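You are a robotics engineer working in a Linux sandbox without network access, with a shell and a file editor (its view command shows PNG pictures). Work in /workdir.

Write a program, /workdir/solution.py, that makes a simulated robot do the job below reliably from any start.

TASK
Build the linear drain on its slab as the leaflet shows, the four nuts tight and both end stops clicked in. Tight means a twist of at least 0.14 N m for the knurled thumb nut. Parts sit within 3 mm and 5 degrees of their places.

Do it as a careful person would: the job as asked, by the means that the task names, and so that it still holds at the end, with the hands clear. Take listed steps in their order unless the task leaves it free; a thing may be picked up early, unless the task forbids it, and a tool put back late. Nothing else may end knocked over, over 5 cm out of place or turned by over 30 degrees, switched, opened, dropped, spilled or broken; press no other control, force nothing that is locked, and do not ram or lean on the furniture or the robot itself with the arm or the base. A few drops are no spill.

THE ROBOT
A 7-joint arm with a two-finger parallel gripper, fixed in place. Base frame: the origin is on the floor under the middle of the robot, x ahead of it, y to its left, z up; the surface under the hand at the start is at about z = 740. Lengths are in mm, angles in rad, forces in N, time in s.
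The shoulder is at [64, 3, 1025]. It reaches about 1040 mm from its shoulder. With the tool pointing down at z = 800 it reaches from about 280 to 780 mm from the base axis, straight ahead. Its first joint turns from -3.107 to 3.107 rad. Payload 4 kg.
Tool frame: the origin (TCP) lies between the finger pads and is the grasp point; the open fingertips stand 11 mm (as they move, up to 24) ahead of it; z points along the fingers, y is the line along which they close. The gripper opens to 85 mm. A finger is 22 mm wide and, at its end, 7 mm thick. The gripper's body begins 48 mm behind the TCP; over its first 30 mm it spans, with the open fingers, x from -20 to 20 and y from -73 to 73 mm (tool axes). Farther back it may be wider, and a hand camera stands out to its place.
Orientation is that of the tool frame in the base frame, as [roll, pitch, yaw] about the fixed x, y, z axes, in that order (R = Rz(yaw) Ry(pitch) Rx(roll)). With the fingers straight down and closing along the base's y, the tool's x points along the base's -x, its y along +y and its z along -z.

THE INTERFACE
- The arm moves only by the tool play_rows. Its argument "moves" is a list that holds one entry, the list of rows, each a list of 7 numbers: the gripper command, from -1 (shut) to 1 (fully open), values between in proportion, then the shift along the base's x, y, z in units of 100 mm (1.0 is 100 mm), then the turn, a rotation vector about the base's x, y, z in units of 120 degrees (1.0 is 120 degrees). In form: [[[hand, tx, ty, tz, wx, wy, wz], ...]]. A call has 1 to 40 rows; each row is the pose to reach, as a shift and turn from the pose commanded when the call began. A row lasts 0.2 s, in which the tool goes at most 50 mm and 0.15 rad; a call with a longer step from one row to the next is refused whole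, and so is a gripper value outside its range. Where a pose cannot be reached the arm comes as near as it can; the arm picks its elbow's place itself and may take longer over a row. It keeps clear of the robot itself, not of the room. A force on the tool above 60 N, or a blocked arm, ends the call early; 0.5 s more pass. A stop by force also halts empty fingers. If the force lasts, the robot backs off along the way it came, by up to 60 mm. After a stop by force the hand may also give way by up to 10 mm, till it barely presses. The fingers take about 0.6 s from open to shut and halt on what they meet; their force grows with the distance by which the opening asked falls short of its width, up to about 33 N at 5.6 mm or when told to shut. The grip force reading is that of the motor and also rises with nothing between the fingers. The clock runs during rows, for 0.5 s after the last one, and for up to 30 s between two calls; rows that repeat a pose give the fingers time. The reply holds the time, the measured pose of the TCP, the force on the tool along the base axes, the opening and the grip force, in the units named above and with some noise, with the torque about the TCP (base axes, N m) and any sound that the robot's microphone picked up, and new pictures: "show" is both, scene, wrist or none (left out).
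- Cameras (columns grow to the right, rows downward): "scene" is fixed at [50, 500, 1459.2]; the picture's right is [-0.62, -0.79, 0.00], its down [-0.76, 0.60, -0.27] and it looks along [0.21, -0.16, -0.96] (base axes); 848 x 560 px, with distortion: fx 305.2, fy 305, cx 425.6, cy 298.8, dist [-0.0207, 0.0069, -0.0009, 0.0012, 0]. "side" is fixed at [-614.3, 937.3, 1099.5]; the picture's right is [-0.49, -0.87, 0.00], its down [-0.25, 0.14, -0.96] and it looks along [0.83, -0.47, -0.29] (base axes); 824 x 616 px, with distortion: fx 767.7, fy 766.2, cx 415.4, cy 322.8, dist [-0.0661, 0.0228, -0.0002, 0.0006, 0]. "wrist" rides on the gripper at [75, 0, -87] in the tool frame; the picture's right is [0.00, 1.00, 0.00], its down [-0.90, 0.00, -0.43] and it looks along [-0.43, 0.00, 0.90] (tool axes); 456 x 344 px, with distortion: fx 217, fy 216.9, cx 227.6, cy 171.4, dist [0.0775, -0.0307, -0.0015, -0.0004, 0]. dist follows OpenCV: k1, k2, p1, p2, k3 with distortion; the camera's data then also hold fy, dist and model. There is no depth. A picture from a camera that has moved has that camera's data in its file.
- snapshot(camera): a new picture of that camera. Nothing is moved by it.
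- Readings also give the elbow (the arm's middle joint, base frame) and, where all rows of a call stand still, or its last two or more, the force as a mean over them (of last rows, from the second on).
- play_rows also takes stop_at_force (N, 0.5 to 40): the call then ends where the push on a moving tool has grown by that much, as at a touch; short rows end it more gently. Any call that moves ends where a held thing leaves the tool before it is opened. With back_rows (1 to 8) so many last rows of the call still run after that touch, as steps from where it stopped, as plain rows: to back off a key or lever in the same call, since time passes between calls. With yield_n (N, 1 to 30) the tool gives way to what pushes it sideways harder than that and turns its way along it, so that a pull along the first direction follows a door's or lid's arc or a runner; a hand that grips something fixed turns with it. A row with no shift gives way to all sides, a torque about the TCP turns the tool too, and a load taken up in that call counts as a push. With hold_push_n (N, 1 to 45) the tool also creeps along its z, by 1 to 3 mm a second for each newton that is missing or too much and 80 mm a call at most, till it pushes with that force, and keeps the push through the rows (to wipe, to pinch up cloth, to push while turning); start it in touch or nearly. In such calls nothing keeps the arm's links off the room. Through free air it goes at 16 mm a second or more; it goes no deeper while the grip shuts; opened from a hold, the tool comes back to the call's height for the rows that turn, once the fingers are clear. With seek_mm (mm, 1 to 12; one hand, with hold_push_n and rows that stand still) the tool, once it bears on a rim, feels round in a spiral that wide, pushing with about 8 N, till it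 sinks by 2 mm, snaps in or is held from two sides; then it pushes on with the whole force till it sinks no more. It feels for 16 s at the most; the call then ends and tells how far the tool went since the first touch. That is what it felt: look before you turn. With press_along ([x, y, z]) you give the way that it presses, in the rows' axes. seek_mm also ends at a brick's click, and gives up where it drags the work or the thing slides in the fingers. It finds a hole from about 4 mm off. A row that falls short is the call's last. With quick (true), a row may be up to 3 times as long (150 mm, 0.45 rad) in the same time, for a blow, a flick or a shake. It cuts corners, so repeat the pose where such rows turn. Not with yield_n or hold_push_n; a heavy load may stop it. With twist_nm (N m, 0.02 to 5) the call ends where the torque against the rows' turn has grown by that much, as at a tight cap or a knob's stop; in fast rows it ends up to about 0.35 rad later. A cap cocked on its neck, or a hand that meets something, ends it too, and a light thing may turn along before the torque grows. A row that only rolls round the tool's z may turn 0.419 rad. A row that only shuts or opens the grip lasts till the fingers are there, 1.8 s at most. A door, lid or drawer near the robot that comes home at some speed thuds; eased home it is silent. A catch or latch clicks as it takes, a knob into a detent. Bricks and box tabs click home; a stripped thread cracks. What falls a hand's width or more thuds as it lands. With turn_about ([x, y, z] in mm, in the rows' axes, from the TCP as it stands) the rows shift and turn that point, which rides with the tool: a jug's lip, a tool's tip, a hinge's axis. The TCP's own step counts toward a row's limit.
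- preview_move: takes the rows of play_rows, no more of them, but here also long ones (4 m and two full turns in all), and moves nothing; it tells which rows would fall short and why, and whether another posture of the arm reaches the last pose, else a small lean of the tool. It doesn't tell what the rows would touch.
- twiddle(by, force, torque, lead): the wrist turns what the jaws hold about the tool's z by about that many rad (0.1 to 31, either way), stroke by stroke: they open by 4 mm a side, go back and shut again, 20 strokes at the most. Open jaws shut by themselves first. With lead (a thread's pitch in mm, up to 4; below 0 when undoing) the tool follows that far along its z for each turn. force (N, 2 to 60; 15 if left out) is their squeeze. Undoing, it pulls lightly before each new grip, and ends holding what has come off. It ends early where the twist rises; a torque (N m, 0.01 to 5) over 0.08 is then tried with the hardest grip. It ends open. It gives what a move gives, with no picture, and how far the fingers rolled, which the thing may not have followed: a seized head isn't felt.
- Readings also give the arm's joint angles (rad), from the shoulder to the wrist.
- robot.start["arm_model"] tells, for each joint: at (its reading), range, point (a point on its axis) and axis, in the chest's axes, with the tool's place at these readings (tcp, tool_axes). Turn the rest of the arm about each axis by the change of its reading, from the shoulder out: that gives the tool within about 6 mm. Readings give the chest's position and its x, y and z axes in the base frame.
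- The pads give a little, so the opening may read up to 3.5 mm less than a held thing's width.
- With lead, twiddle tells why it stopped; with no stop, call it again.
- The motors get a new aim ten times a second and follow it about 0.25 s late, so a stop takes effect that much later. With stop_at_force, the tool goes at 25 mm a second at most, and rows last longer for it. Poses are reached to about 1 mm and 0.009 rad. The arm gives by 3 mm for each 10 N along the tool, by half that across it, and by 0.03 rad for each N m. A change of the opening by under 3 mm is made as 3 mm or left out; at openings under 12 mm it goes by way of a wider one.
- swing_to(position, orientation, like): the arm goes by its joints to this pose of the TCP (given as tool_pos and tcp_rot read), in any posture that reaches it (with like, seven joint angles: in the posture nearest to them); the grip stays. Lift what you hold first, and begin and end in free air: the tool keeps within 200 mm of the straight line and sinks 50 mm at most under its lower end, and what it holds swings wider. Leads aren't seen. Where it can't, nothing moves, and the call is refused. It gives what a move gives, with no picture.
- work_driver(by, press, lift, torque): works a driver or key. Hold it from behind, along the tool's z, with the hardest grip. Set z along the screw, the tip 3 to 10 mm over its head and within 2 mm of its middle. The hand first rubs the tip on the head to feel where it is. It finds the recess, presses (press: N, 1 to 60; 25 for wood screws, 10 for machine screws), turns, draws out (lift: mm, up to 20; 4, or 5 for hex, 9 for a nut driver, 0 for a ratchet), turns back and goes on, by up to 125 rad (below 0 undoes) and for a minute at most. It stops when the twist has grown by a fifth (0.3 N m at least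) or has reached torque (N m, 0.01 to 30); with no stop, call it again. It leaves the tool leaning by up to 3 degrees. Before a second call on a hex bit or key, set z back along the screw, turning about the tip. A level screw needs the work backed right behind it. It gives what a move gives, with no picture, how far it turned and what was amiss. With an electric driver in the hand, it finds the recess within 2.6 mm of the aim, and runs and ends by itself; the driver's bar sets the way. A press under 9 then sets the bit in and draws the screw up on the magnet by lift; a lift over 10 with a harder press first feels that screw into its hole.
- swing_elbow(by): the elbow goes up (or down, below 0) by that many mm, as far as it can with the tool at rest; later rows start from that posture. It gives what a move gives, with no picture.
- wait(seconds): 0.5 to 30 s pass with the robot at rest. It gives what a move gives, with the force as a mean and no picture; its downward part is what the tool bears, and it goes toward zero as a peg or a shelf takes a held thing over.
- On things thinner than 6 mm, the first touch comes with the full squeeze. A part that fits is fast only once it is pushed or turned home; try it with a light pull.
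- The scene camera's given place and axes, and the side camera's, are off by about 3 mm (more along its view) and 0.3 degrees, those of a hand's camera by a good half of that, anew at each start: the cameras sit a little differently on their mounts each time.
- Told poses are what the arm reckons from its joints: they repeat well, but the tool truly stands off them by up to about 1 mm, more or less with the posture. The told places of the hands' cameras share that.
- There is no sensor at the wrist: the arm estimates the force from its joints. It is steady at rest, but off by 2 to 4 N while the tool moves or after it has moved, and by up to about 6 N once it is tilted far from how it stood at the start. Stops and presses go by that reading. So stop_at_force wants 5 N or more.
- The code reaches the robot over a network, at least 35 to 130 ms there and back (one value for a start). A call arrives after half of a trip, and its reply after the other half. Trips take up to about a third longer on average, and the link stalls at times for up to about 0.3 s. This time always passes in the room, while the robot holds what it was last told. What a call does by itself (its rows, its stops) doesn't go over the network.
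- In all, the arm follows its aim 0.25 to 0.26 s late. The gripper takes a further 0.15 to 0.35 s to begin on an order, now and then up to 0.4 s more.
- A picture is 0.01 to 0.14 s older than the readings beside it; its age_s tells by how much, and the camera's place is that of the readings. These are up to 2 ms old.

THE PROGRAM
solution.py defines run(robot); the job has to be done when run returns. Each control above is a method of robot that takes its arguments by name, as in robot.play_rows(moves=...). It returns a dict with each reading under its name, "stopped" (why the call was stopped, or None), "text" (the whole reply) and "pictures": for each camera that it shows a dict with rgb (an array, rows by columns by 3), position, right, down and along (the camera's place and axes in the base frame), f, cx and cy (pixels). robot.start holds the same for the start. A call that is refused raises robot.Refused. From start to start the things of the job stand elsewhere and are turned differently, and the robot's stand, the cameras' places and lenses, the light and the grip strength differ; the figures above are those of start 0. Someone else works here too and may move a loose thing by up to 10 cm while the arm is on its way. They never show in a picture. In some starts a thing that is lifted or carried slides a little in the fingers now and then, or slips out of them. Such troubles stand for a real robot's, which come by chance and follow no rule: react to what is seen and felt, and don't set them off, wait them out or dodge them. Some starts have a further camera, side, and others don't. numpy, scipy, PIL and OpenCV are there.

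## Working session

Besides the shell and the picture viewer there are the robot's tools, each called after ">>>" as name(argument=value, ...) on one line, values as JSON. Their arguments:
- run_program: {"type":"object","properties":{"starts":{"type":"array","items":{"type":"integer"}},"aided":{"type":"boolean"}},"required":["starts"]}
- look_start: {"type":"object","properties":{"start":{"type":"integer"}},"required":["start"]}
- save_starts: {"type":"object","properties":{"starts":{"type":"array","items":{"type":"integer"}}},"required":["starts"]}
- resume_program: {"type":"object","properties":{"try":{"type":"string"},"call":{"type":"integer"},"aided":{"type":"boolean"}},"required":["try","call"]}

Start 0 reads:
time: 0.0
tool_pos: [446.7, 18.3, 1053.5]
tcp_rot: [3.141, 0.002, 3.14]
wrist_force: [0.0, 0.0, 0.0]
wrist_torque: [0.0, 0.0, 0.0]
width: 85.2
gripper_force: 0.1
joint angles: [2.225, -0.752, 1.388, 1.644, 0.74, 1.642, 2.3]
elbow: [240.9, -217.9, 1336.2]
chest position: [-0.1, 0.1, 1024.8]
chest axes: [[1.0, 0.0, 0.0], [0.0, 1.0, 0.0], [0.0, 0.0, 1.0]]
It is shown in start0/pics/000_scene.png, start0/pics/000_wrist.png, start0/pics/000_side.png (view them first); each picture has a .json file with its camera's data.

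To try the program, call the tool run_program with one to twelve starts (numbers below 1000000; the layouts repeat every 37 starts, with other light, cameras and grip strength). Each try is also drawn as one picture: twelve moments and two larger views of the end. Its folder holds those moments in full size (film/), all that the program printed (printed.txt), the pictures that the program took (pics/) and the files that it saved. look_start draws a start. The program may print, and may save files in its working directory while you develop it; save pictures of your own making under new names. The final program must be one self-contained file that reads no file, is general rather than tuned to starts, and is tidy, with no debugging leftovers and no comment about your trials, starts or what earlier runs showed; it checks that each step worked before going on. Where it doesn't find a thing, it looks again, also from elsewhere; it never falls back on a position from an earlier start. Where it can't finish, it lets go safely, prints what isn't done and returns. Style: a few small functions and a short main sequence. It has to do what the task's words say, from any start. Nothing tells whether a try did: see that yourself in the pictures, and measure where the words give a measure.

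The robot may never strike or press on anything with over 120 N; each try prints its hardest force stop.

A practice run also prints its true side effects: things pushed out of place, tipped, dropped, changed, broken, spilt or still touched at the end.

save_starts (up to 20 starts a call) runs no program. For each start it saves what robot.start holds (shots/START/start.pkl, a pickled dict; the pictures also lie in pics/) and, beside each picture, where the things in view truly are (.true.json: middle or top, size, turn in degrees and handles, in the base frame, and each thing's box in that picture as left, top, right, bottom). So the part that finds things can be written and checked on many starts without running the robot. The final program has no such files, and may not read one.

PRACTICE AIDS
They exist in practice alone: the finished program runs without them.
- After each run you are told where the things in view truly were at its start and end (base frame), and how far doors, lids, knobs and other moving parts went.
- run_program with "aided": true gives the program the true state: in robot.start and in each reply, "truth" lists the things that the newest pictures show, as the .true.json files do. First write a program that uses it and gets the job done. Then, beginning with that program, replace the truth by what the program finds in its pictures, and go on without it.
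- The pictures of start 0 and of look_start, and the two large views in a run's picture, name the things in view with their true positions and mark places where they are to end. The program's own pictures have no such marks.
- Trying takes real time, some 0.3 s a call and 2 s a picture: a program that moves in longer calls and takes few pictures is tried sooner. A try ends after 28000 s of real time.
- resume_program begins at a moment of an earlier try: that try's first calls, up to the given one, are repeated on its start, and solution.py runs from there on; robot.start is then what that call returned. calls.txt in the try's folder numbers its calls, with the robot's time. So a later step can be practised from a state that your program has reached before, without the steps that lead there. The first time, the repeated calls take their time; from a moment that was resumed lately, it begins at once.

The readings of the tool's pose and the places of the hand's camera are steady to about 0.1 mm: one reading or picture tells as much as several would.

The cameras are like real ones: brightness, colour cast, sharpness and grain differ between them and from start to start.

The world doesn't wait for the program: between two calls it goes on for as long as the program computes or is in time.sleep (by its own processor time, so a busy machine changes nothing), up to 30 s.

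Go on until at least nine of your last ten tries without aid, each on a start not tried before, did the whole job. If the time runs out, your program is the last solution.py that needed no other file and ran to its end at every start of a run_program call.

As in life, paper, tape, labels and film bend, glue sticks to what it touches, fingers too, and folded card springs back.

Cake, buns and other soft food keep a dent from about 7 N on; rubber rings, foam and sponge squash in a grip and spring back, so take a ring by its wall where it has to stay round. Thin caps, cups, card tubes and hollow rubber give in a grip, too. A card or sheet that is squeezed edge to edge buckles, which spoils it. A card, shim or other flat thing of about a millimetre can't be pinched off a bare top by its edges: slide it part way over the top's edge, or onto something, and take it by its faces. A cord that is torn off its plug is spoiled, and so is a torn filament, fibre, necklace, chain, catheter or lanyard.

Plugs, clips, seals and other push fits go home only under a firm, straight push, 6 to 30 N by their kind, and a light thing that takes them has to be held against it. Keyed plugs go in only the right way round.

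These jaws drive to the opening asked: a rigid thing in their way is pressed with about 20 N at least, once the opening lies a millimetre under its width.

```bash
cd /workdir; ls -laR . | head -50; for f in start0/pics/*.json; do echo $f; cat $f; echo; done; nproc; python3 -V
```

```text
.:
total 16
drwxr-xr-x  4 agent agent 4096 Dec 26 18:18 .
drwxr-xr-x 22 root  root  4096 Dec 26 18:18 ..
drwxr-xr-x  2 agent agent 4096 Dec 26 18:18 pics
drwxr-xr-x  3 agent agent 4096 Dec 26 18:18 start0

./pics:
total 8
drwxr-xr-x 2 agent agent 4096 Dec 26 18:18 .
drwxr-xr-x 4 agent agent 4096 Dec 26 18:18 ..

./start0:
total 12
drwxr-xr-x 3 agent agent 4096 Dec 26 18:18 .
drwxr-xr-x 4 agent agent 4096 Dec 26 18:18 ..
drwxr-xr-x 2 agent agent 4096 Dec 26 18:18 pics

./start0/pics:
total 1636
drwxr-xr-x 2 agent agent   4096 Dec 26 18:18 .
drwxr-xr-x 3 agent agent   4096 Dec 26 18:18 ..
-rw-r--r-- 1 agent agent    272 Jan  1  1970 000_scene.json
-rw-r--r-- 1 agent agent 611119 Jan  1  1970 000_scene.png
-rw-r--r-- 1 agent agent    276 Jan  1  1970 000_side.json
-rw-r--r-- 1 agent agent 806565 Jan  1  1970 000_side.png
-rw-r--r-- 1 agent agent    270 Jan  1  1970 000_wrist.json
-rw-r--r-- 1 agent agent 229697 Jan  1  1970 000_wrist.png
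start0/pics/000_scene.json
{"position": [50.0, 500.0, 1459.2], "right": [-0.6182, -0.786, 0.0], "down": [-0.7577, 0.5959, -0.266], "along": [0.2091, -0.1645, -0.964], "f": 305.2, "cx": 425.6, "cy": 298.8, "fy": 305.0, "dist": [-0.0207, 0.0069, -0.0009, 0.0012, 0], "model": "radial", "age_s": 0.018}
start0/pics/000_side.json
{"position": [-614.3, 937.3, 1099.5], "right": [-0.4949, -0.8689, 0.0], "down": [-0.248, 0.1412, -0.9584], "along": [0.8328, -0.4743, -0.2854], "f": 767.7, "cx": 415.4, "cy": 322.8, "fy": 766.2, "dist": [-0.0661, 0.0228, -0.0002, 0.0006, 0], "model": "radial", "age_s": 0.026}
start0/pics/000_wrist.json
{"position": [372.1, 18.3, 1140.8], "right": [0.0025, 1.0, 0.0001], "down": [0.9019, -0.0022, 0.432], "along": [0.432, -0.001, -0.9019], "f": 217.0, "cx": 227.6, "cy": 171.4, "fy": 216.9, "dist": [0.0775, -0.0307, -0.0015, -0.0004, 0], "model": "radial", "age_s": 0.039}
2
Python 3.13.15
```

View /workdir/start0/pics/000_scene.png

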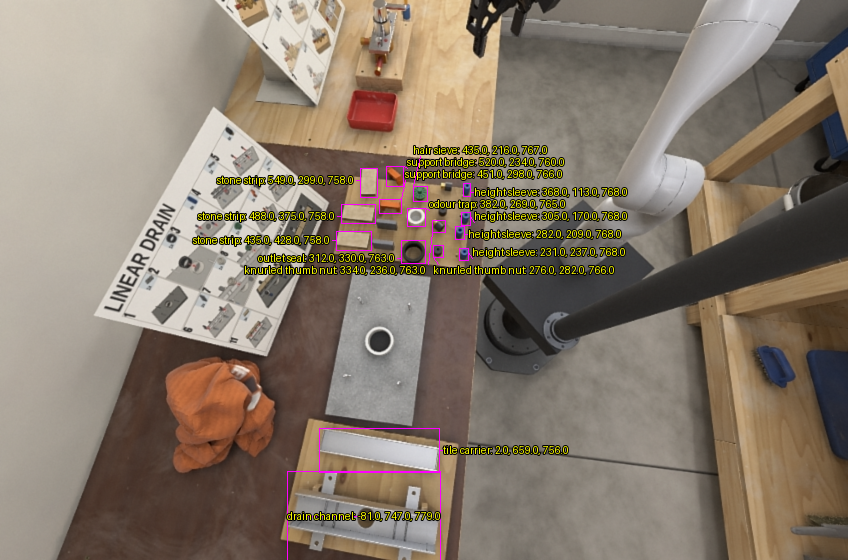

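View /workdir/start0/pics/000_wrist.png

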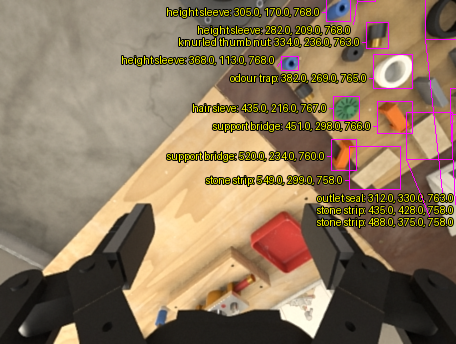

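View /workdir/start0/pics/000_side.png

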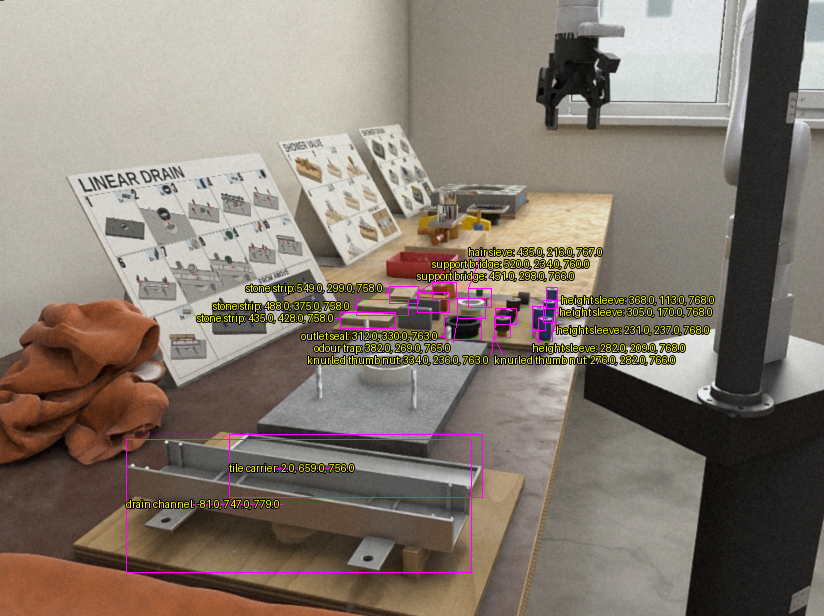

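>>> save_starts(starts=[0,1,2,3,4,5,6,7,8,9,10,11,12,13,14,15,16,17,18,19])

```text
shots/0: start.pkl, pics/000_scene.true.json, pics/000_wrist.true.json, pics/000_side.true.json
shots/1: start.pkl, pics/000_scene.true.json, pics/000_wrist.true.json, pics/000_side.true.json
shots/2: start.pkl, pics/000_scene.true.json, pics/000_wrist.true.json, pics/000_side.true.json
shots/3: start.pkl, pics/000_scene.true.json, pics/000_wrist.true.json, pics/000_side.true.json
shots/4: start.pkl, pics/000_scene.true.json, pics/000_wrist.true.json, pics/000_side.true.json
shots/5: start.pkl, pics/000_scene.true.json, pics/000_wrist.true.json, pics/000_side.true.json
shots/6: start.pkl, pics/000_scene.true.json, pics/000_wrist.true.json, pics/000_side.true.json
shots/7: start.pkl, pics/000_scene.true.json, pics/000_wrist.true.json, pics/000_side.true.json
shots/8: start.pkl, pics/000_scene.true.json, pics/000_wrist.true.json, pics/000_side.true.json
shots/9: start.pkl, pics/000_scene.true.json, pics/000_wrist.true.json, pics/000_side.true.json
shots/10: start.pkl, pics/000_scene.true.json, pics/000_wrist.true.json, pics/000_side.true.json
shots/11: start.pkl, pics/000_scene.true.json, pics/000_wrist.true.json, pics/000_side.true.json
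shots/12: start.pkl, pics/000_scene.true.json, pics/000_wrist.true.json, pics/000_side.true.json
shots/13: start.pkl, pics/000_scene.true.json, pics/000_wrist.true.json, pics/000_side.true.json
shots/14: start.pkl, pics/000_scene.true.json, pics/000_wrist.true.json, pics/000_side.true.json
shots/15: start.pkl, pics/000_scene.true.json, pics/000_wrist.true.json, pics/000_side.true.json
shots/16: start.pkl, pics/000_scene.true.json, pics/000_wrist.true.json, pics/000_side.true.json
shots/17: start.pkl, pics/000_scene.true.json, pics/000_wrist.true.json, pics/000_side.true.json
shots/18: start.pkl, pics/000_scene.true.json, pics/000_wrist.true.json, pics/000_side.true.json
shots/19: start.pkl, pics/000_scene.true.json, pics/000_wrist.true.json, pics/000_side.true.json
```

>>> look_start(start=1)

```text
time: 0.0
tool_pos: [480.1, -183.5, 1025.8]
tcp_rot: [-3.141, 0.0, 3.142]
wrist_force: [0.0, 0.0, 0.0]
wrist_torque: [0.0, 0.0, 0.0]
width: 85.3
gripper_force: 0.0
joint angles: [0.045, 0.421, 0.696, 1.475, -0.272, 1.344, -2.473]
elbow: [236.0, 1.0, 1407.0]
chest position: [-0.1, 0.0, 1024.9]
chest axes: [[1.0, 0.0, 0.0], [0.0, 1.0, 0.0], [0.0, 0.0, 1.0]]
pictures: runs/002_start1/pics/000_scene.png, runs/002_start1/pics/000_wrist.png, runs/002_start1/pics/000_side.png
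```

```bash
cd /workdir; ls shots/0 shots/0/pics; for f in shots/0/pics/*.true.json; do echo $f; cat $f; echo; done; python3 -c "
import pickle
d=pickle.load(open('shots/0/start.pkl','rb'))
for k,v in d.items():
    if k=='pictures':
        for c,p in v.items(): print(c,{a:(b if a!='rgb' else b.shape) for a,b in p.items()})
    else: print(k,repr(v))
"; pip list 2>/dev/null
```

```text
shots/0:
pics
start.pkl

shots/0/pics:
000_scene.json
000_scene.png
000_scene.true.json
000_side.json
000_side.png
000_side.true.json
000_wrist.json
000_wrist.png
000_wrist.true.json
shots/0/pics/000_scene.true.json
{"time_s": 0.0, "things": [{"name": "outlet seal", "centre": [312.0, 330.0, 763.0], "size": [55.0, 55.0, 22.0], "yaw": 62.0, "tilt": 0, "foot_top_z": [752.0, 774.0], "box": [401, 240, 425, 263]}, {"name": "height sleeve", "centre": [231.0, 237.0, 768.0], "size": [17.0, 17.0, 32.0], "yaw": 31.0, "tilt": 0, "foot_top_z": [752.0, 784.0], "box": [459, 248, 468, 260]}, {"name": "height sleeve", "centre": [282.0, 209.0, 768.0], "size": [17.0, 17.0, 32.0], "yaw": -45.0, "tilt": 0, "foot_top_z": [752.0, 784.0], "box": [455, 226, 464, 239]}, {"name": "height sleeve", "centre": [305.0, 170.0, 768.0], "size": [17.0, 17.0, 32.0], "yaw": -62.0, "tilt": 0, "foot_top_z": [752.0, 784.0], "box": [461, 212, 470, 225]}, {"name": "height sleeve", "centre": [368.0, 113.0, 768.0], "size": [17.0, 17.0, 32.0], "yaw": 87.0, "tilt": 0, "foot_top_z": [752.0, 784.0], "box": [463, 183, 470, 196]}, {"name": "drain channel", "centre": [-81.0, 747.0, 779.0], "size": [280.0, 136.0, 47.0], "yaw": 43.0, "tilt": 0, "foot_top_z": [756.0, 803.0], "box": [287, 471, 440, 567]}, {"name": "support bridge", "centre": [451.0, 298.0, 766.0], "size": [16.0, 51.0, 28.0], "yaw": -45.0, "tilt": 0, "foot_top_z": [752.0, 779.0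], "box": [379, 199, 401, 213]}, {"name": "support bridge", "centre": [520.0, 234.0, 760.0], "size": [16.0, 51.0, 28.0], "yaw": 90.0, "tilt": 17, "foot_top_z": [740.0, 781.0], "box": [386, 166, 403, 186]}, {"name": "odour trap", "centre": [382.0, 269.0, 765.0], "size": [43.0, 43.0, 27.0], "yaw": -45.0, "tilt": 0, "foot_top_z": [752.0, 779.0], "box": [407, 208, 425, 226]}, {"name": "hair sieve", "centre": [435.0, 216.0, 767.0], "size": [38.0, 38.0, 30.0], "yaw": -45.0, "tilt": 0, "foot_top_z": [752.0, 782.0], "box": [413, 186, 427, 201]}, {"name": "tile carrier", "centre": [2.0, 659.0, 756.0], "size": [250.0, 46.0, 9.0], "yaw": 43.0, "tilt": 0, "foot_top_z": [752.0, 761.0], "box": [319, 428, 439, 472]}, {"name": "stone strip", "centre": [435.0, 428.0, 758.0], "size": [79.0, 39.0, 12.0], "yaw": 45.0, "tilt": 0, "foot_top_z": [752.0, 764.0], "box": [336, 231, 371, 250]}, {"name": "stone strip", "centre": [488.0, 375.0, 758.0], "size": [79.0, 39.0, 12.0], "yaw": 45.0, "tilt": 0, "foot_top_z": [752.0, 764.0], "box": [341, 204, 375, 223]}, {"name": "stone strip", "centre": [549.0, 299.0, 758.0], "size": [79.0, 39.0, 12.0], "yaw": -38.0, "tilt": 0, "foot_top_z": [752.0, 764.0], "box": [360, 168, 377, 197]}, {"name": "knurled thumb nut", "centre": [276.0, 282.0, 766.0], "size": [21.0, 21.0, 28.0], "yaw": -45.0, "tilt": 0, "foot_top_z": [752.0, 780.0], "box": [433, 245, 443, 257]}, {"name": "knurled thumb nut", "centre": [334.0, 236.0, 763.0], "size": [21.0, 21.0, 28.0], "yaw": 11.0, "tilt": 90, "foot_top_z": [752.0, 773.0], "box": [432, 220, 445, 232]}]}
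shots/0/pics/000_side.true.json
{"time_s": 0.0, "things": [{"name": "outlet seal", "centre": [312.0, 330.0, 763.0], "size": [55.0, 55.0, 22.0], "yaw": 62.0, "tilt": 0, "foot_top_z": [752.0, 774.0], "box": [444, 315, 481, 339]}, {"name": "height sleeve", "centre": [231.0, 237.0, 768.0], "size": [17.0, 17.0, 32.0], "yaw": 31.0, "tilt": 0, "foot_top_z": [752.0, 784.0], "box": [538, 317, 552, 341]}, {"name": "height sleeve", "centre": [282.0, 209.0, 768.0], "size": [17.0, 17.0, 32.0], "yaw": -45.0, "tilt": 0, "foot_top_z": [752.0, 784.0], "box": [532, 306, 545, 330]}, {"name": "height sleeve", "centre": [305.0, 170.0, 768.0], "size": [17.0, 17.0, 32.0], "yaw": -62.0, "tilt": 0, "foot_top_z": [752.0, 784.0], "box": [543, 300, 555, 322]}, {"name": "height sleeve", "centre": [368.0, 113.0, 768.0], "size": [17.0, 17.0, 32.0], "yaw": 87.0, "tilt": 0, "foot_top_z": [752.0, 784.0], "box": [546, 287, 557, 308]}, {"name": "drain channel", "centre": [-81.0, 747.0, 779.0], "size": [280.0, 136.0, 47.0], "yaw": 43.0, "tilt": 0, "foot_top_z": [756.0, 803.0], "box": [126, 439, 471, 572]}, {"name": "support bridge", "centre": [451.0, 298.0, 766.0], "size": [16.0, 51.0, 28.0], "yaw": -45.0, "tilt": 0, "foot_top_z": [752.0, 779.0], "box": [417, 292, 449, 312]}, {"name": "support bridge", "centre": [520.0, 234.0, 760.0], "size": [16.0, 51.0, 28.0], "yaw": 90.0, "tilt": 17, "foot_top_z": [740.0, 781.0], "box": [432, 282, 456, 299]}, {"name": "odour trap", "centre": [382.0, 269.0, 765.0], "size": [43.0, 43.0, 27.0], "yaw": -45.0, "tilt": 0, "foot_top_z": [752.0, 779.0], "box": [457, 298, 485, 318]}, {"name": "hair sieve", "centre": [435.0, 216.0, 767.0], "size": [38.0, 38.0, 30.0], "yaw": -45.0, "tilt": 0, "foot_top_z": [752.0, 782.0], "box": [468, 288, 491, 307]}, {"name": "tile carrier", "centre":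 [2.0, 659.0, 756.0], "size": [250.0, 46.0, 9.0], "yaw": 43.0, "tilt": 0, "foot_top_z": [752.0, 761.0], "box": [229, 434, 482, 497]}, {"name": "stone strip", "centre": [435.0, 428.0, 758.0], "size": [79.0, 39.0, 12.0], "yaw": 45.0, "tilt": 0, "foot_top_z": [752.0, 764.0], "box": [340, 312, 395, 328]}, {"name": "stone strip", "centre": [488.0, 375.0, 758.0], "size": [79.0, 39.0, 12.0], "yaw": 45.0, "tilt": 0, "foot_top_z": [752.0, 764.0], "box": [356, 299, 408, 315]}, {"name": "stone strip", "centre": [549.0, 299.0, 758.0], "size": [79.0, 39.0, 12.0], "yaw": -38.0, "tilt": 0, "foot_top_z": [752.0, 764.0], "box": [389, 286, 418, 303]}, {"name": "knurled thumb nut", "centre": [276.0, 282.0, 766.0], "size": [21.0, 21.0, 28.0], "yaw": -45.0, "tilt": 0, "foot_top_z": [752.0, 780.0], "box": [494, 316, 510, 337]}, {"name": "knurled thumb nut", "centre": [334.0, 236.0, 763.0], "size": [21.0, 21.0, 28.0], "yaw": 11.0, "tilt": 90, "foot_top_z": [752.0, 773.0], "box": [495, 308, 516, 324]}]}
shots/0/pics/000_wrist.true.json
{"time_s": 0.0, "things": [{"name": "outlet seal", "centre": [312.0, 330.0, 763.0], "size": [55.0, 55.0, 22.0], "yaw": 62.0, "tilt": 0, "foot_top_z": [752.0, 774.0], "box": [425, -6, 460, 39]}, {"name": "height sleeve", "centre": [231.0, 237.0, 768.0], "size": [17.0, 17.0, 32.0], "yaw": 31.0, "tilt": 0, "foot_top_z": [752.0, 784.0]}, {"name": "height sleeve", "centre": [282.0, 209.0, 768.0], "size": [17.0, 17.0, 32.0], "yaw": -45.0, "tilt": 0, "foot_top_z": [752.0, 784.0], "box": [357, -6, 375, 1]}, {"name": "height sleeve", "centre": [305.0, 170.0, 768.0], "size": [17.0, 17.0, 32.0], "yaw": -62.0, "tilt": 0, "foot_top_z": [752.0, 784.0], "box": [326, -1, 350, 21]}, {"name": "height sleeve", "centre": [368.0, 113.0, 768.0], "size": [17.0, 17.0, 32.0], "yaw": 87.0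, "tilt": 0, "foot_top_z": [752.0, 784.0], "box": [281, 56, 298, 70]}, {"name": "drain channel", "centre": [-81.0, 747.0, 779.0], "size": [280.0, 136.0, 47.0], "yaw": 43.0, "tilt": 0, "foot_top_z": [756.0, 803.0]}, {"name": "support bridge", "centre": [451.0, 298.0, 766.0], "size": [16.0, 51.0, 28.0], "yaw": -45.0, "tilt": 0, "foot_top_z": [752.0, 779.0], "box": [377, 101, 412, 133]}, {"name": "support bridge", "centre": [520.0, 234.0, 760.0], "size": [16.0, 51.0, 28.0], "yaw": 90.0, "tilt": 17, "foot_top_z": [740.0, 781.0], "box": [331, 139, 356, 170]}, {"name": "odour trap", "centre": [382.0, 269.0, 765.0], "size": [43.0, 43.0, 27.0], "yaw": -45.0, "tilt": 0, "foot_top_z": [752.0, 779.0], "box": [373, 54, 412, 88]}, {"name": "hair sieve", "centre": [435.0, 216.0, 767.0], "size": [38.0, 38.0, 30.0], "yaw": -45.0, "tilt": 0, "foot_top_z": [752.0, 782.0], "box": [333, 96, 359, 120]}, {"name": "tile carrier", "centre": [2.0, 659.0, 756.0], "size": [250.0, 46.0, 9.0], "yaw": 43.0, "tilt": 0, "foot_top_z": [752.0, 761.0]}, {"name": "stone strip", "centre": [435.0, 428.0, 758.0], "size": [79.0, 39.0, 12.0], "yaw": 45.0, "tilt": 0, "foot_top_z": [752.0, 764.0], "box": [450, 88, 460, 114]}, {"name": "stone strip", "centre": [488.0, 375.0, 758.0], "size": [79.0, 39.0, 12.0], "yaw": 45.0, "tilt": 0, "foot_top_z": [752.0, 764.0], "box": [406, 112, 452, 159]}, {"name": "stone strip", "centre": [549.0, 299.0, 758.0], "size": [79.0, 39.0, 12.0], "yaw": -38.0, "tilt": 0, "foot_top_z": [752.0, 764.0], "box": [349, 146, 400, 189]}, {"name": "knurled thumb nut", "centre": [276.0, 282.0, 766.0], "size": [21.0, 21.0, 28.0], "yaw": -45.0, "tilt": 0, "foot_top_z": [752.0, 780.0]}, {"name": "knurled thumb nut", "centre": [334.0, 236.0, 763.0], "size": [21.0, 21.0, 28.0], "yaw": 11.0, "tilt":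 90, "foot_top_z": [752.0, 773.0], "box": [366, 22, 388, 48]}]}
stopped None
text 'time: 0.0\ntool_pos: [446.7, 18.3, 1053.5]\ntcp_rot: [3.141, 0.002, 3.14]\nwrist_force: [0.0, 0.0, 0.0]\nwrist_torque: [0.0, 0.0, 0.0]\nwidth: 85.2\ngripper_force: 0.1\njoint angles: [2.225, -0.752, 1.388, 1.644, 0.74, 1.642, 2.3]\nelbow: [240.9, -217.9, 1336.2]\nchest position: [-0.1, 0.1, 1024.8]\nchest axes: [[1.0, 0.0, 0.0], [0.0, 1.0, 0.0], [0.0, 0.0, 1.0]]'
time 0.0
tool_pos [446.7, 18.3, 1053.5]
tcp_rot [3.141, 0.002, 3.14]
wrist_force [0.0, 0.0, 0.0]
wrist_torque [0.0, 0.0, 0.0]
width 85.2
gripper_force 0.1
joint angles [2.225, -0.752, 1.388, 1.644, 0.74, 1.642, 2.3]
elbow [240.9, -217.9, 1336.2]
chest position [-0.1, 0.1, 1024.8]
chest axes [[1.0, 0.0, 0.0], [0.0, 1.0, 0.0], [0.0, 0.0, 1.0]]
scene {'position': array([  50. ,  500. , 1459.2]), 'right': array([-0.6182, -0.786 ,  0.    ]), 'down': array([-0.7577,  0.5959, -0.266 ]), 'along': array([ 0.2091, -0.1645, -0.964 ]), 'f': 305.2, 'cx': 425.6, 'cy': 298.8, 'fy': 305.0, 'dist': array([-0.0207,  0.0069, -0.0009,  0.0012,  0.    ]), 'model': 'radial', 'age_s': 0.018, 'rgb': (560, 848, 3)}
wrist {'position': array([ 372.1,   18.3, 1140.8]), 'right': array([2.5e-03, 1.0e+00, 1.0e-04]), 'down': array([ 0.9019, -0.0022,  0.432 ]), 'along': array([ 0.432 , -0.001 , -0.9019]), 'f': 217.0, 'cx': 227.6, 'cy': 171.4, 'fy': 216.9, 'dist': array([ 0.0775, -0.0307, -0.0015, -0.0004,  0.    ]), 'model': 'radial', 'age_s': 0.039, 'rgb': (344, 456, 3)}
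side {'position': array([-614.3,  937.3, 1099.5]), 'right': array([-0.4949, -0.8689,  0.    ]), 'down': array([-0.248 ,  0.1412, -0.9584]), 'along': array([ 0.8328, -0.4743, -0.2854]), 'f': 767.7, 'cx': 415.4, 'cy': 322.8, 'fy': 766.2, 'dist': array([-0.0661,  0.0228, -0.0002,  0.0006,  0.    ]), 'model': 'radial', 'age_s': 0.026, 'rgb': (616, 824, 3)}
arm_model {'at': [2.22599, -0.75241, 1.38719, 1.64358, 0.74072, 1.64166, 2.30034], 'range': [[-3.05433, 3.05433], [-2.19911, 2.19911], [-3.05433, 3.05433], [0.03491, 2.53073], [-3.05433, 3.05433], [-2.04204, 2.04204], [-3.05433, 3.05433]], 'point': [[60.0, 0.0, -128.4], [64.3, 3.3, 0.0], [156.9, -106.9, 153.6], [240.8, -217.9, 311.4], [376.0, -60.3, 330.6], [446.4, 18.4, 338.1], [446.6, 18.4, 170.7]], 'axis': [[0.0, 0.0, 1.0], [-0.7929, -0.6093, 0.0], [-0.4164, 0.5419, -0.73], [-0.5821, 0.4579, 0.672], [-0.6663, -0.7423, -0.0713], [-0.7441, 0.6681, -0.0015], [-0.0015, 0.0006, 1.0]], 'slides': [False, False, False, False, False, False, False], 'tcp': [446.8, 18.4, 28.6], 'tool_axes': [[-1.0, 0.0021, -0.0015], [0.0021, 1.0, -0.0006], [0.0015, -0.0006, -1.0]]}
```

View /workdir/runs/002_start1/pics/000_scene.png

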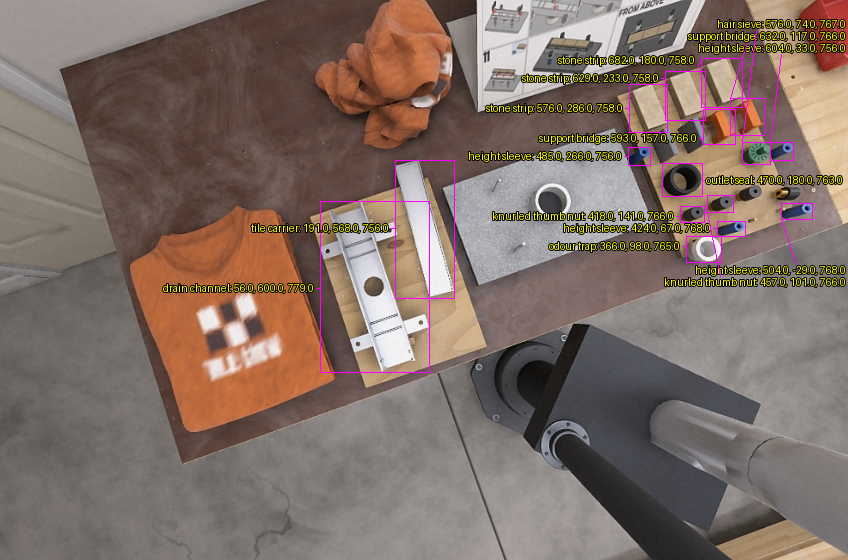

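```bash
cd /workdir; mkdir -p dev; cat > dev/mont.py <<'E'
import sys,cv2,numpy as np
def mont(files,out,cols=2,scale=1.0,labels=None):
    ims=[cv2.imread(f) if isinstance(f,str) else f for f in files]
    ims=[cv2.resize(i,None,fx=scale,fy=scale,interpolation=cv2.INTER_CUBIC if scale>1 else cv2.INTER_AREA) for i in ims]
    h=max(i.shape[0] for i in ims);w=max(i.shape[1] for i in ims)
    rows=(len(ims)+cols-1)//cols
    M=np.zeros((rows*h,cols*w,3),np.uint8)
    for k,i in enumerate(ims):
        M[k//cols*h:k//cols*h+i.shape[0],k%cols*w:k%cols*w+i.shape[1]]=i
        if labels: cv2.putText(M,str(labels[k]),(k%cols*w+4,k//cols*h+18),0,0.6,(0,255,255),2)
    cv2.imwrite(out,M)
if __name__=='__main__':
    mont(sys.argv[4:],sys.argv[1],int(sys.argv[2]),float(sys.argv[3]),[f.split('/')[-1][:-4] for f in sys.argv[4:]])
E
python3 - <<'E'
import sys; sys.path.insert(0,'dev')
from mont import mont
import pickle,json,numpy as np
mont([f'shots/{i}/pics/000_scene.png' for i in range(2,8)],'dev/m1.png',2,1,list(range(2,8)))
for i in range(20):
    d=pickle.load(open(f'shots/{i}/start.pkl','rb'))
    p=d['pictures']['scene']; w=d['pictures']['wrist']
    print(i,d['tool_pos'],d['tcp_rot'],p['position'],p['along'],p['f'],p['rgb'].shape,w['f'],w['cx'],w['cy'],w['rgb'].shape,list(d['pictures']), d['chest position'])
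E
```

```text
0 [446.7, 18.3, 1053.5] [3.141, 0.002, 3.14] [  50.   500.  1459.2] [ 0.2091 -0.1645 -0.964 ] 305.2 (560, 848, 3) 217.0 227.6 171.4 (344, 456, 3) ['scene', 'wrist', 'side'] [-0.1, 0.1, 1024.8]
1 [480.1, -183.5, 1025.8] [-3.141, 0.0, 3.142] [  50.   500.  1299.7] [ 0.0441  0.021  -0.9988] 305.2 (560, 848, 3) 217.0 227.6 171.4 (344, 456, 3) ['scene', 'wrist', 'side'] [-0.1, 0.0, 1024.9]
2 [502.1, -2.4, 993.3] [3.141, 0.002, 3.142] [ 220.   650.  1459.2] [-0.3836 -0.3369 -0.8599] 305.2 (560, 848, 3) 217.0 227.6 171.4 (344, 456, 3) ['scene', 'wrist', 'side'] [0.1, 0.1, 1024.9]
3 [199.1, 414.7, 1001.8] [-3.142, 0.0, 3.142] [ 400.   650.  1297.2] [-0.3442 -0.3736 -0.8614] 398.7 (560, 848, 3) 217.0 227.6 171.4 (344, 456, 3) ['scene', 'wrist', 'side'] [-0.2, 0.0, 1024.7]
4 [489.8, -34.5, 1035.3] [3.142, 0.0, 3.142] [ 220.   650.  1459.1] [-3.000e-04 -4.628e-01 -8.865e-01] 305.2 (560, 848, 3) 217.0 227.6 171.4 (344, 456, 3) ['scene', 'wrist', 'side'] [0.0, 0.0, 1025.1]
5 [447.3, 106.8, 1092.6] [-3.142, 0.0, 3.141] [  50.   650.  1459.7] [ 0.4246 -0.1841 -0.8864] 311.3 (560, 848, 3) 217.0 227.6 171.4 (344, 456, 3) ['scene', 'wrist', 'side'] [0.0, -0.2, 1024.7]
6 [345.1, 303.9, 1019.8] [-3.142, 0.002, 3.14] [ 220.  -500.  1297.2] [-0.043   0.9755 -0.2157] 404.4 (560, 848, 3) 217.0 227.6 171.4 (344, 456, 3) ['scene', 'wrist', 'side'] [-0.1, -0.2, 1024.8]
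7 [220.1, 403.4, 1013.4] [-3.141, 0.0, -3.138] [ 400.  -650.  1299.1] [ 0.0699  0.9783 -0.1953] 453.9 (560, 848, 3) 217.0 227.6 171.4 (344, 456, 3) ['scene', 'wrist', 'side'] [0.2, -0.1, 1024.9]
8 [356.6, 361.9, 1009.5] [3.141, 0.0, 3.142] [ 400.   650.  1459.1] [-0.0883 -0.2998 -0.9499] 456.3 (560, 848, 3) 217.0 227.6 171.4 (344, 456, 3) ['scene', 'wrist', 'side'] [-0.1, -0.0, 1024.8]
9 [508.3, 192.4, 983.5] [3.141, 0.0, -3.142] [  50.   500.  1459.2] [ 0.2692  0.2589 -0.9276] 305.2 (560, 848, 3) 217.0 227.6 171.4 (344, 456, 3) ['scene', 'wrist', 'side'] [-0.1, 0.0, 1024.8]
10 [459.7, 13.0, 1038.3] [3.14, 0.002, 3.138] [ 400.  -650.  1297.3] [-0.0458  0.9153 -0.4002] 449.0 (560, 848, 3) 217.0 227.6 171.4 (344, 456, 3) ['scene', 'wrist', 'side'] [-0.2, -0.1, 1024.8]
11 [532.3, -109.8, 992.8] [3.141, 0.0, -3.141] [ 220.   650.  1459.2] [-0.0653 -0.4145 -0.9077] 305.2 (560, 848, 3) 217.0 227.6 171.4 (344, 456, 3) ['scene', 'wrist', 'side'] [0.0, 0.1, 1024.8]
12 [542.3, -32.5, 988.8] [-3.141, 0.0, 3.141] [ 400.   650.  1457.3] [-0.392  -0.1986 -0.8983] 305.2 (560, 848, 3) 217.0 227.6 171.4 (344, 456, 3) ['scene', 'wrist', 'side'] [0.2, -0.1, 1024.7]
13 [418.7, 208.2, 1087.8] [3.14, 0.0, 3.14] [ 400.  -500.  1459.1] [-0.3328  0.8174 -0.4701] 412.8 (560, 848, 3) 217.0 227.6 171.4 (344, 456, 3) ['scene', 'wrist', 'side'] [0.0, -0.0, 1024.8]
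14 [425.0, 85.8, 1061.3] [-3.141, 0.0, 3.141] [  50.   650.  1299.7] [ 0.546   0.0164 -0.8376] 305.2 (560, 848, 3) 217.0 227.6 171.4 (344, 456, 3) ['scene', 'wrist', 'side'] [-0.1, 0.0, 1024.7]
15 [370.3, 272.3, 1032.1] [3.141, 0.0, -3.14] [ 400.   650.  1459.2] [-0.3358 -0.0531 -0.9404] 305.2 (560, 848, 3) 217.0 227.6 171.4 (344, 456, 3) ['scene', 'wrist', 'side'] [-0.1, -0.1, 1024.9]
16 [429.5, 164.3, 1090.9] [3.14, 0.0, 3.14] [  50.   500.  1459.7] [ 0.3021 -0.3076 -0.9023] 329.1 (560, 848, 3) 217.0 227.6 171.4 (344, 456, 3) ['scene', 'wrist', 'side'] [0.1, -0.0, 1024.9]
17 [282.8, 362.3, 1051.2] [3.142, 0.0, 3.141] [ 400.  -500.  1459.7] [-0.0326  0.7912 -0.6107] 370.4 (560, 848, 3) 217.0 227.6 171.4 (344, 456, 3) ['scene', 'wrist', 'side'] [0.0, 0.1, 1024.8]
18 [475.3, 20.9, 1026.9] [-3.142, -0.002, 3.141] [ 400.  -650.  1459.1] [-0.1806  0.589  -0.7877] 342.4 (560, 848, 3) 217.0 227.6 171.4 (344, 456, 3) ['scene', 'wrist', 'side'] [-0.1, -0.1, 1024.9]
19 [541.9, -18.7, 1000.4] [-3.141, 0.001, 3.141] [  50.   650.  1459.6] [ 0.1048 -0.4962 -0.8619] 305.2 (560, 848, 3) 217.0 227.6 171.4 (344, 456, 3) ['scene', 'wrist', 'side'] [-0.0, 0.0, 1024.6]
```

View /workdir/dev/m1.png

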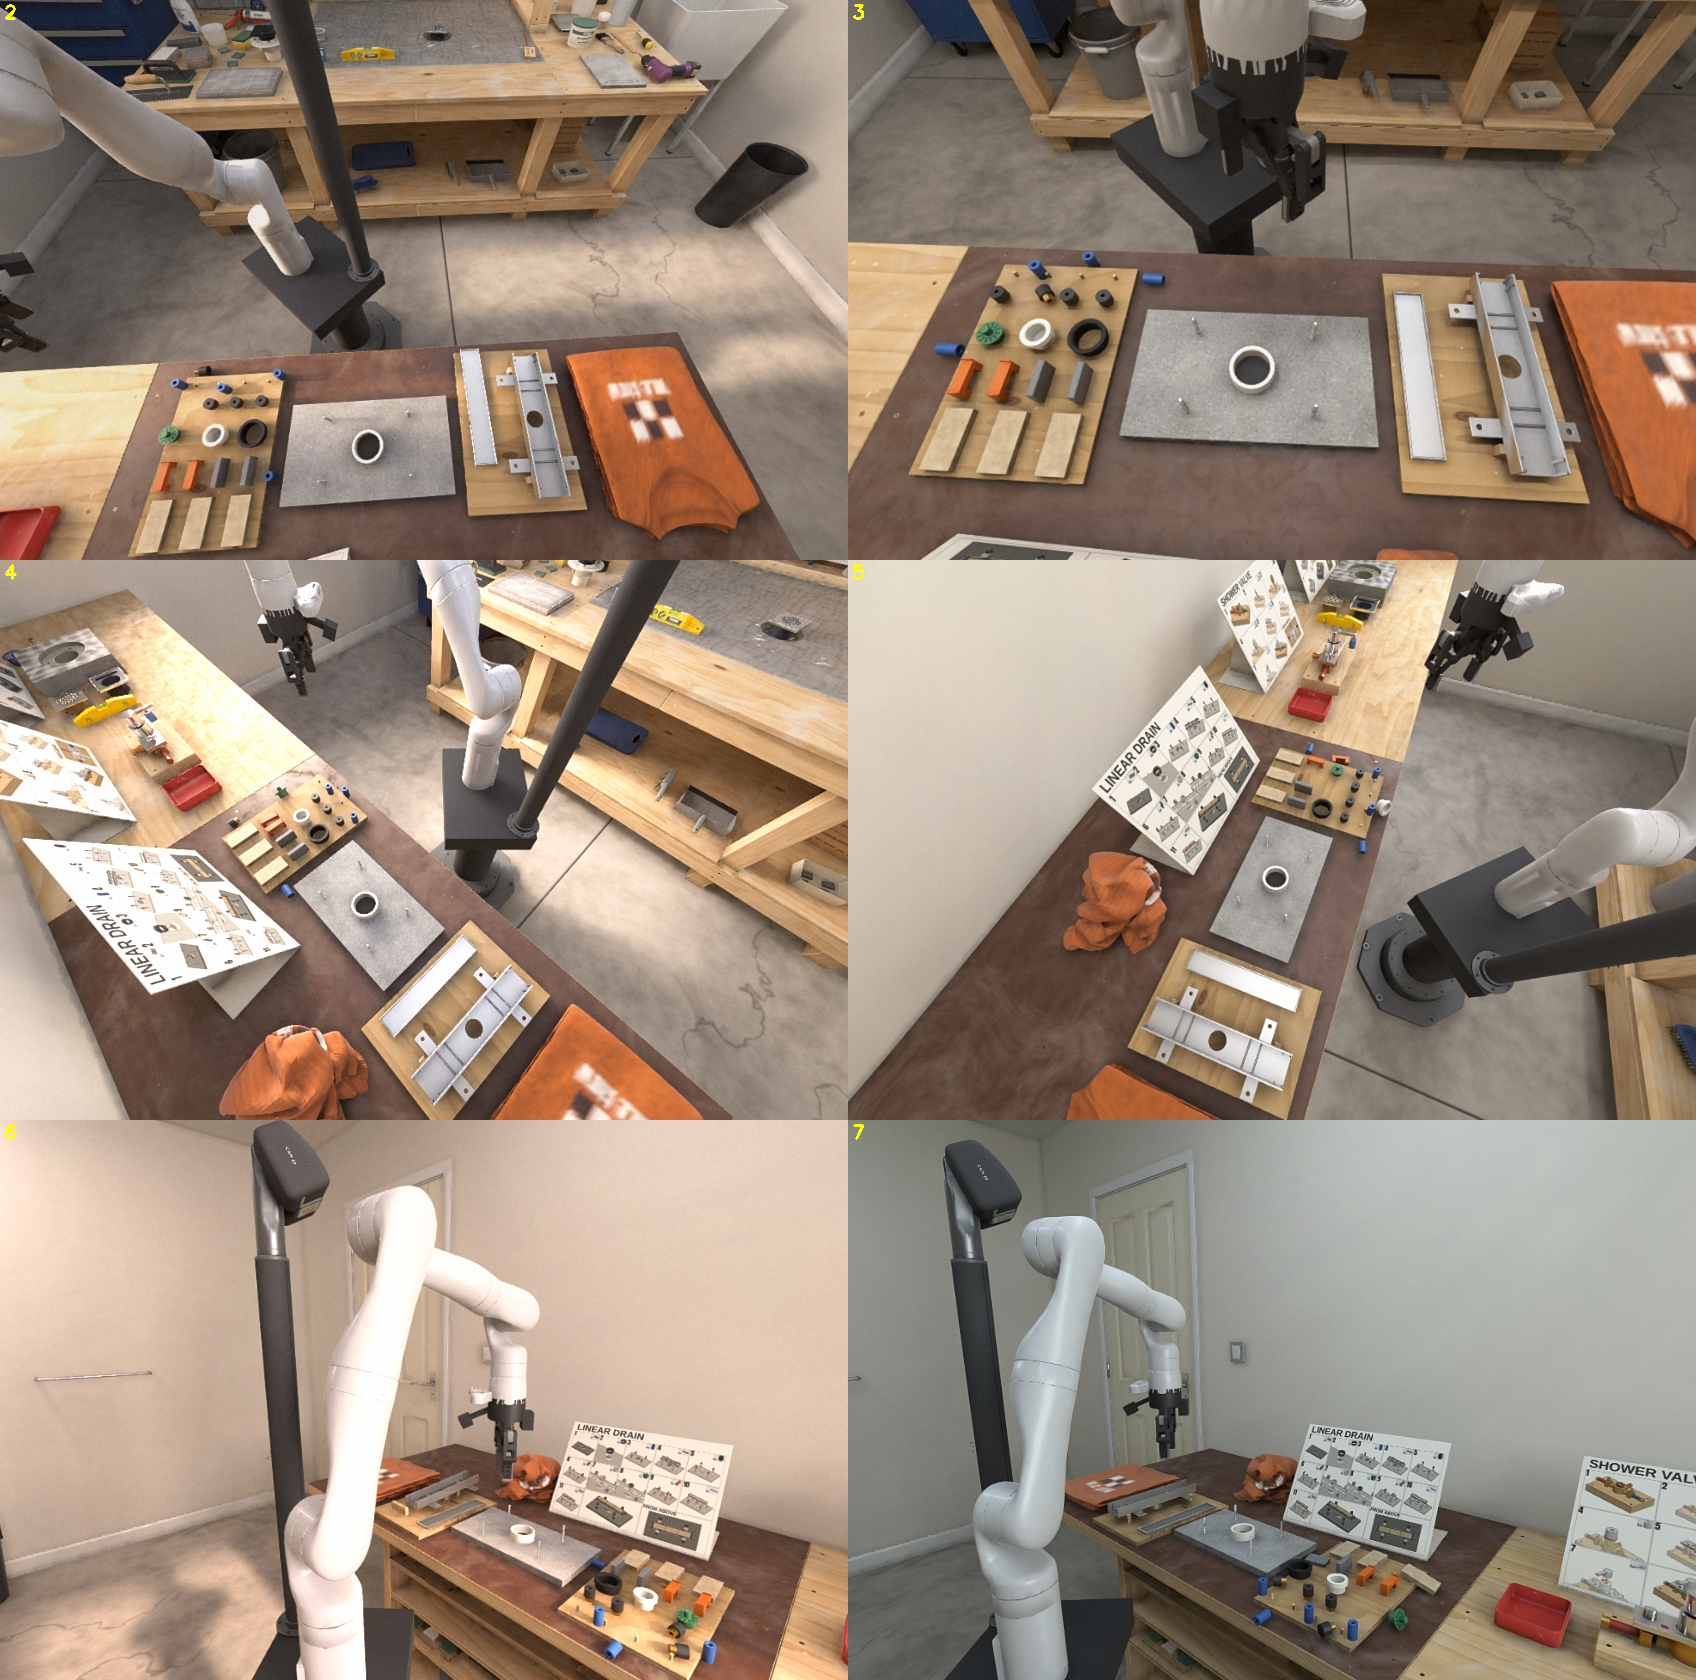

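>>> save_starts(starts=[20,21,22,23,24,25,26,27,28,29,30,31,32,33,34,35,36])

```text
shots/20: start.pkl, pics/000_scene.true.json, pics/000_wrist.true.json, pics/000_side.true.json
shots/21: start.pkl, pics/000_scene.true.json, pics/000_wrist.true.json, pics/000_side.true.json
shots/22: start.pkl, pics/000_scene.true.json, pics/000_wrist.true.json, pics/000_side.true.json
shots/23: start.pkl, pics/000_scene.true.json, pics/000_wrist.true.json, pics/000_side.true.json
shots/24: start.pkl, pics/000_scene.true.json, pics/000_wrist.true.json, pics/000_side.true.json
shots/25: start.pkl, pics/000_scene.true.json, pics/000_wrist.true.json, pics/000_side.true.json
shots/26: start.pkl, pics/000_scene.true.json, pics/000_wrist.true.json, pics/000_side.true.json
shots/27: start.pkl, pics/000_scene.true.json, pics/000_wrist.true.json, pics/000_side.true.json
shots/28: start.pkl, pics/000_scene.true.json, pics/000_wrist.true.json, pics/000_side.true.json
shots/29: start.pkl, pics/000_scene.true.json, pics/000_wrist.true.json, pics/000_side.true.json
shots/30: start.pkl, pics/000_scene.true.json, pics/000_wrist.true.json, pics/000_side.true.json
shots/31: start.pkl, pics/000_scene.true.json, pics/000_wrist.true.json, pics/000_side.true.json
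shots/32: start.pkl, pics/000_scene.true.json, pics/000_wrist.true.json, pics/000_side.true.json
shots/33: start.pkl, pics/000_scene.true.json, pics/000_wrist.true.json, pics/000_side.true.json
shots/34: start.pkl, pics/000_scene.true.json, pics/000_wrist.true.json, pics/000_side.true.json
shots/35: start.pkl, pics/000_scene.true.json, pics/000_wrist.true.json, pics/000_side.true.json
shots/36: start.pkl, pics/000_scene.true.json, pics/000_wrist.true.json, pics/000_side.true.json
```

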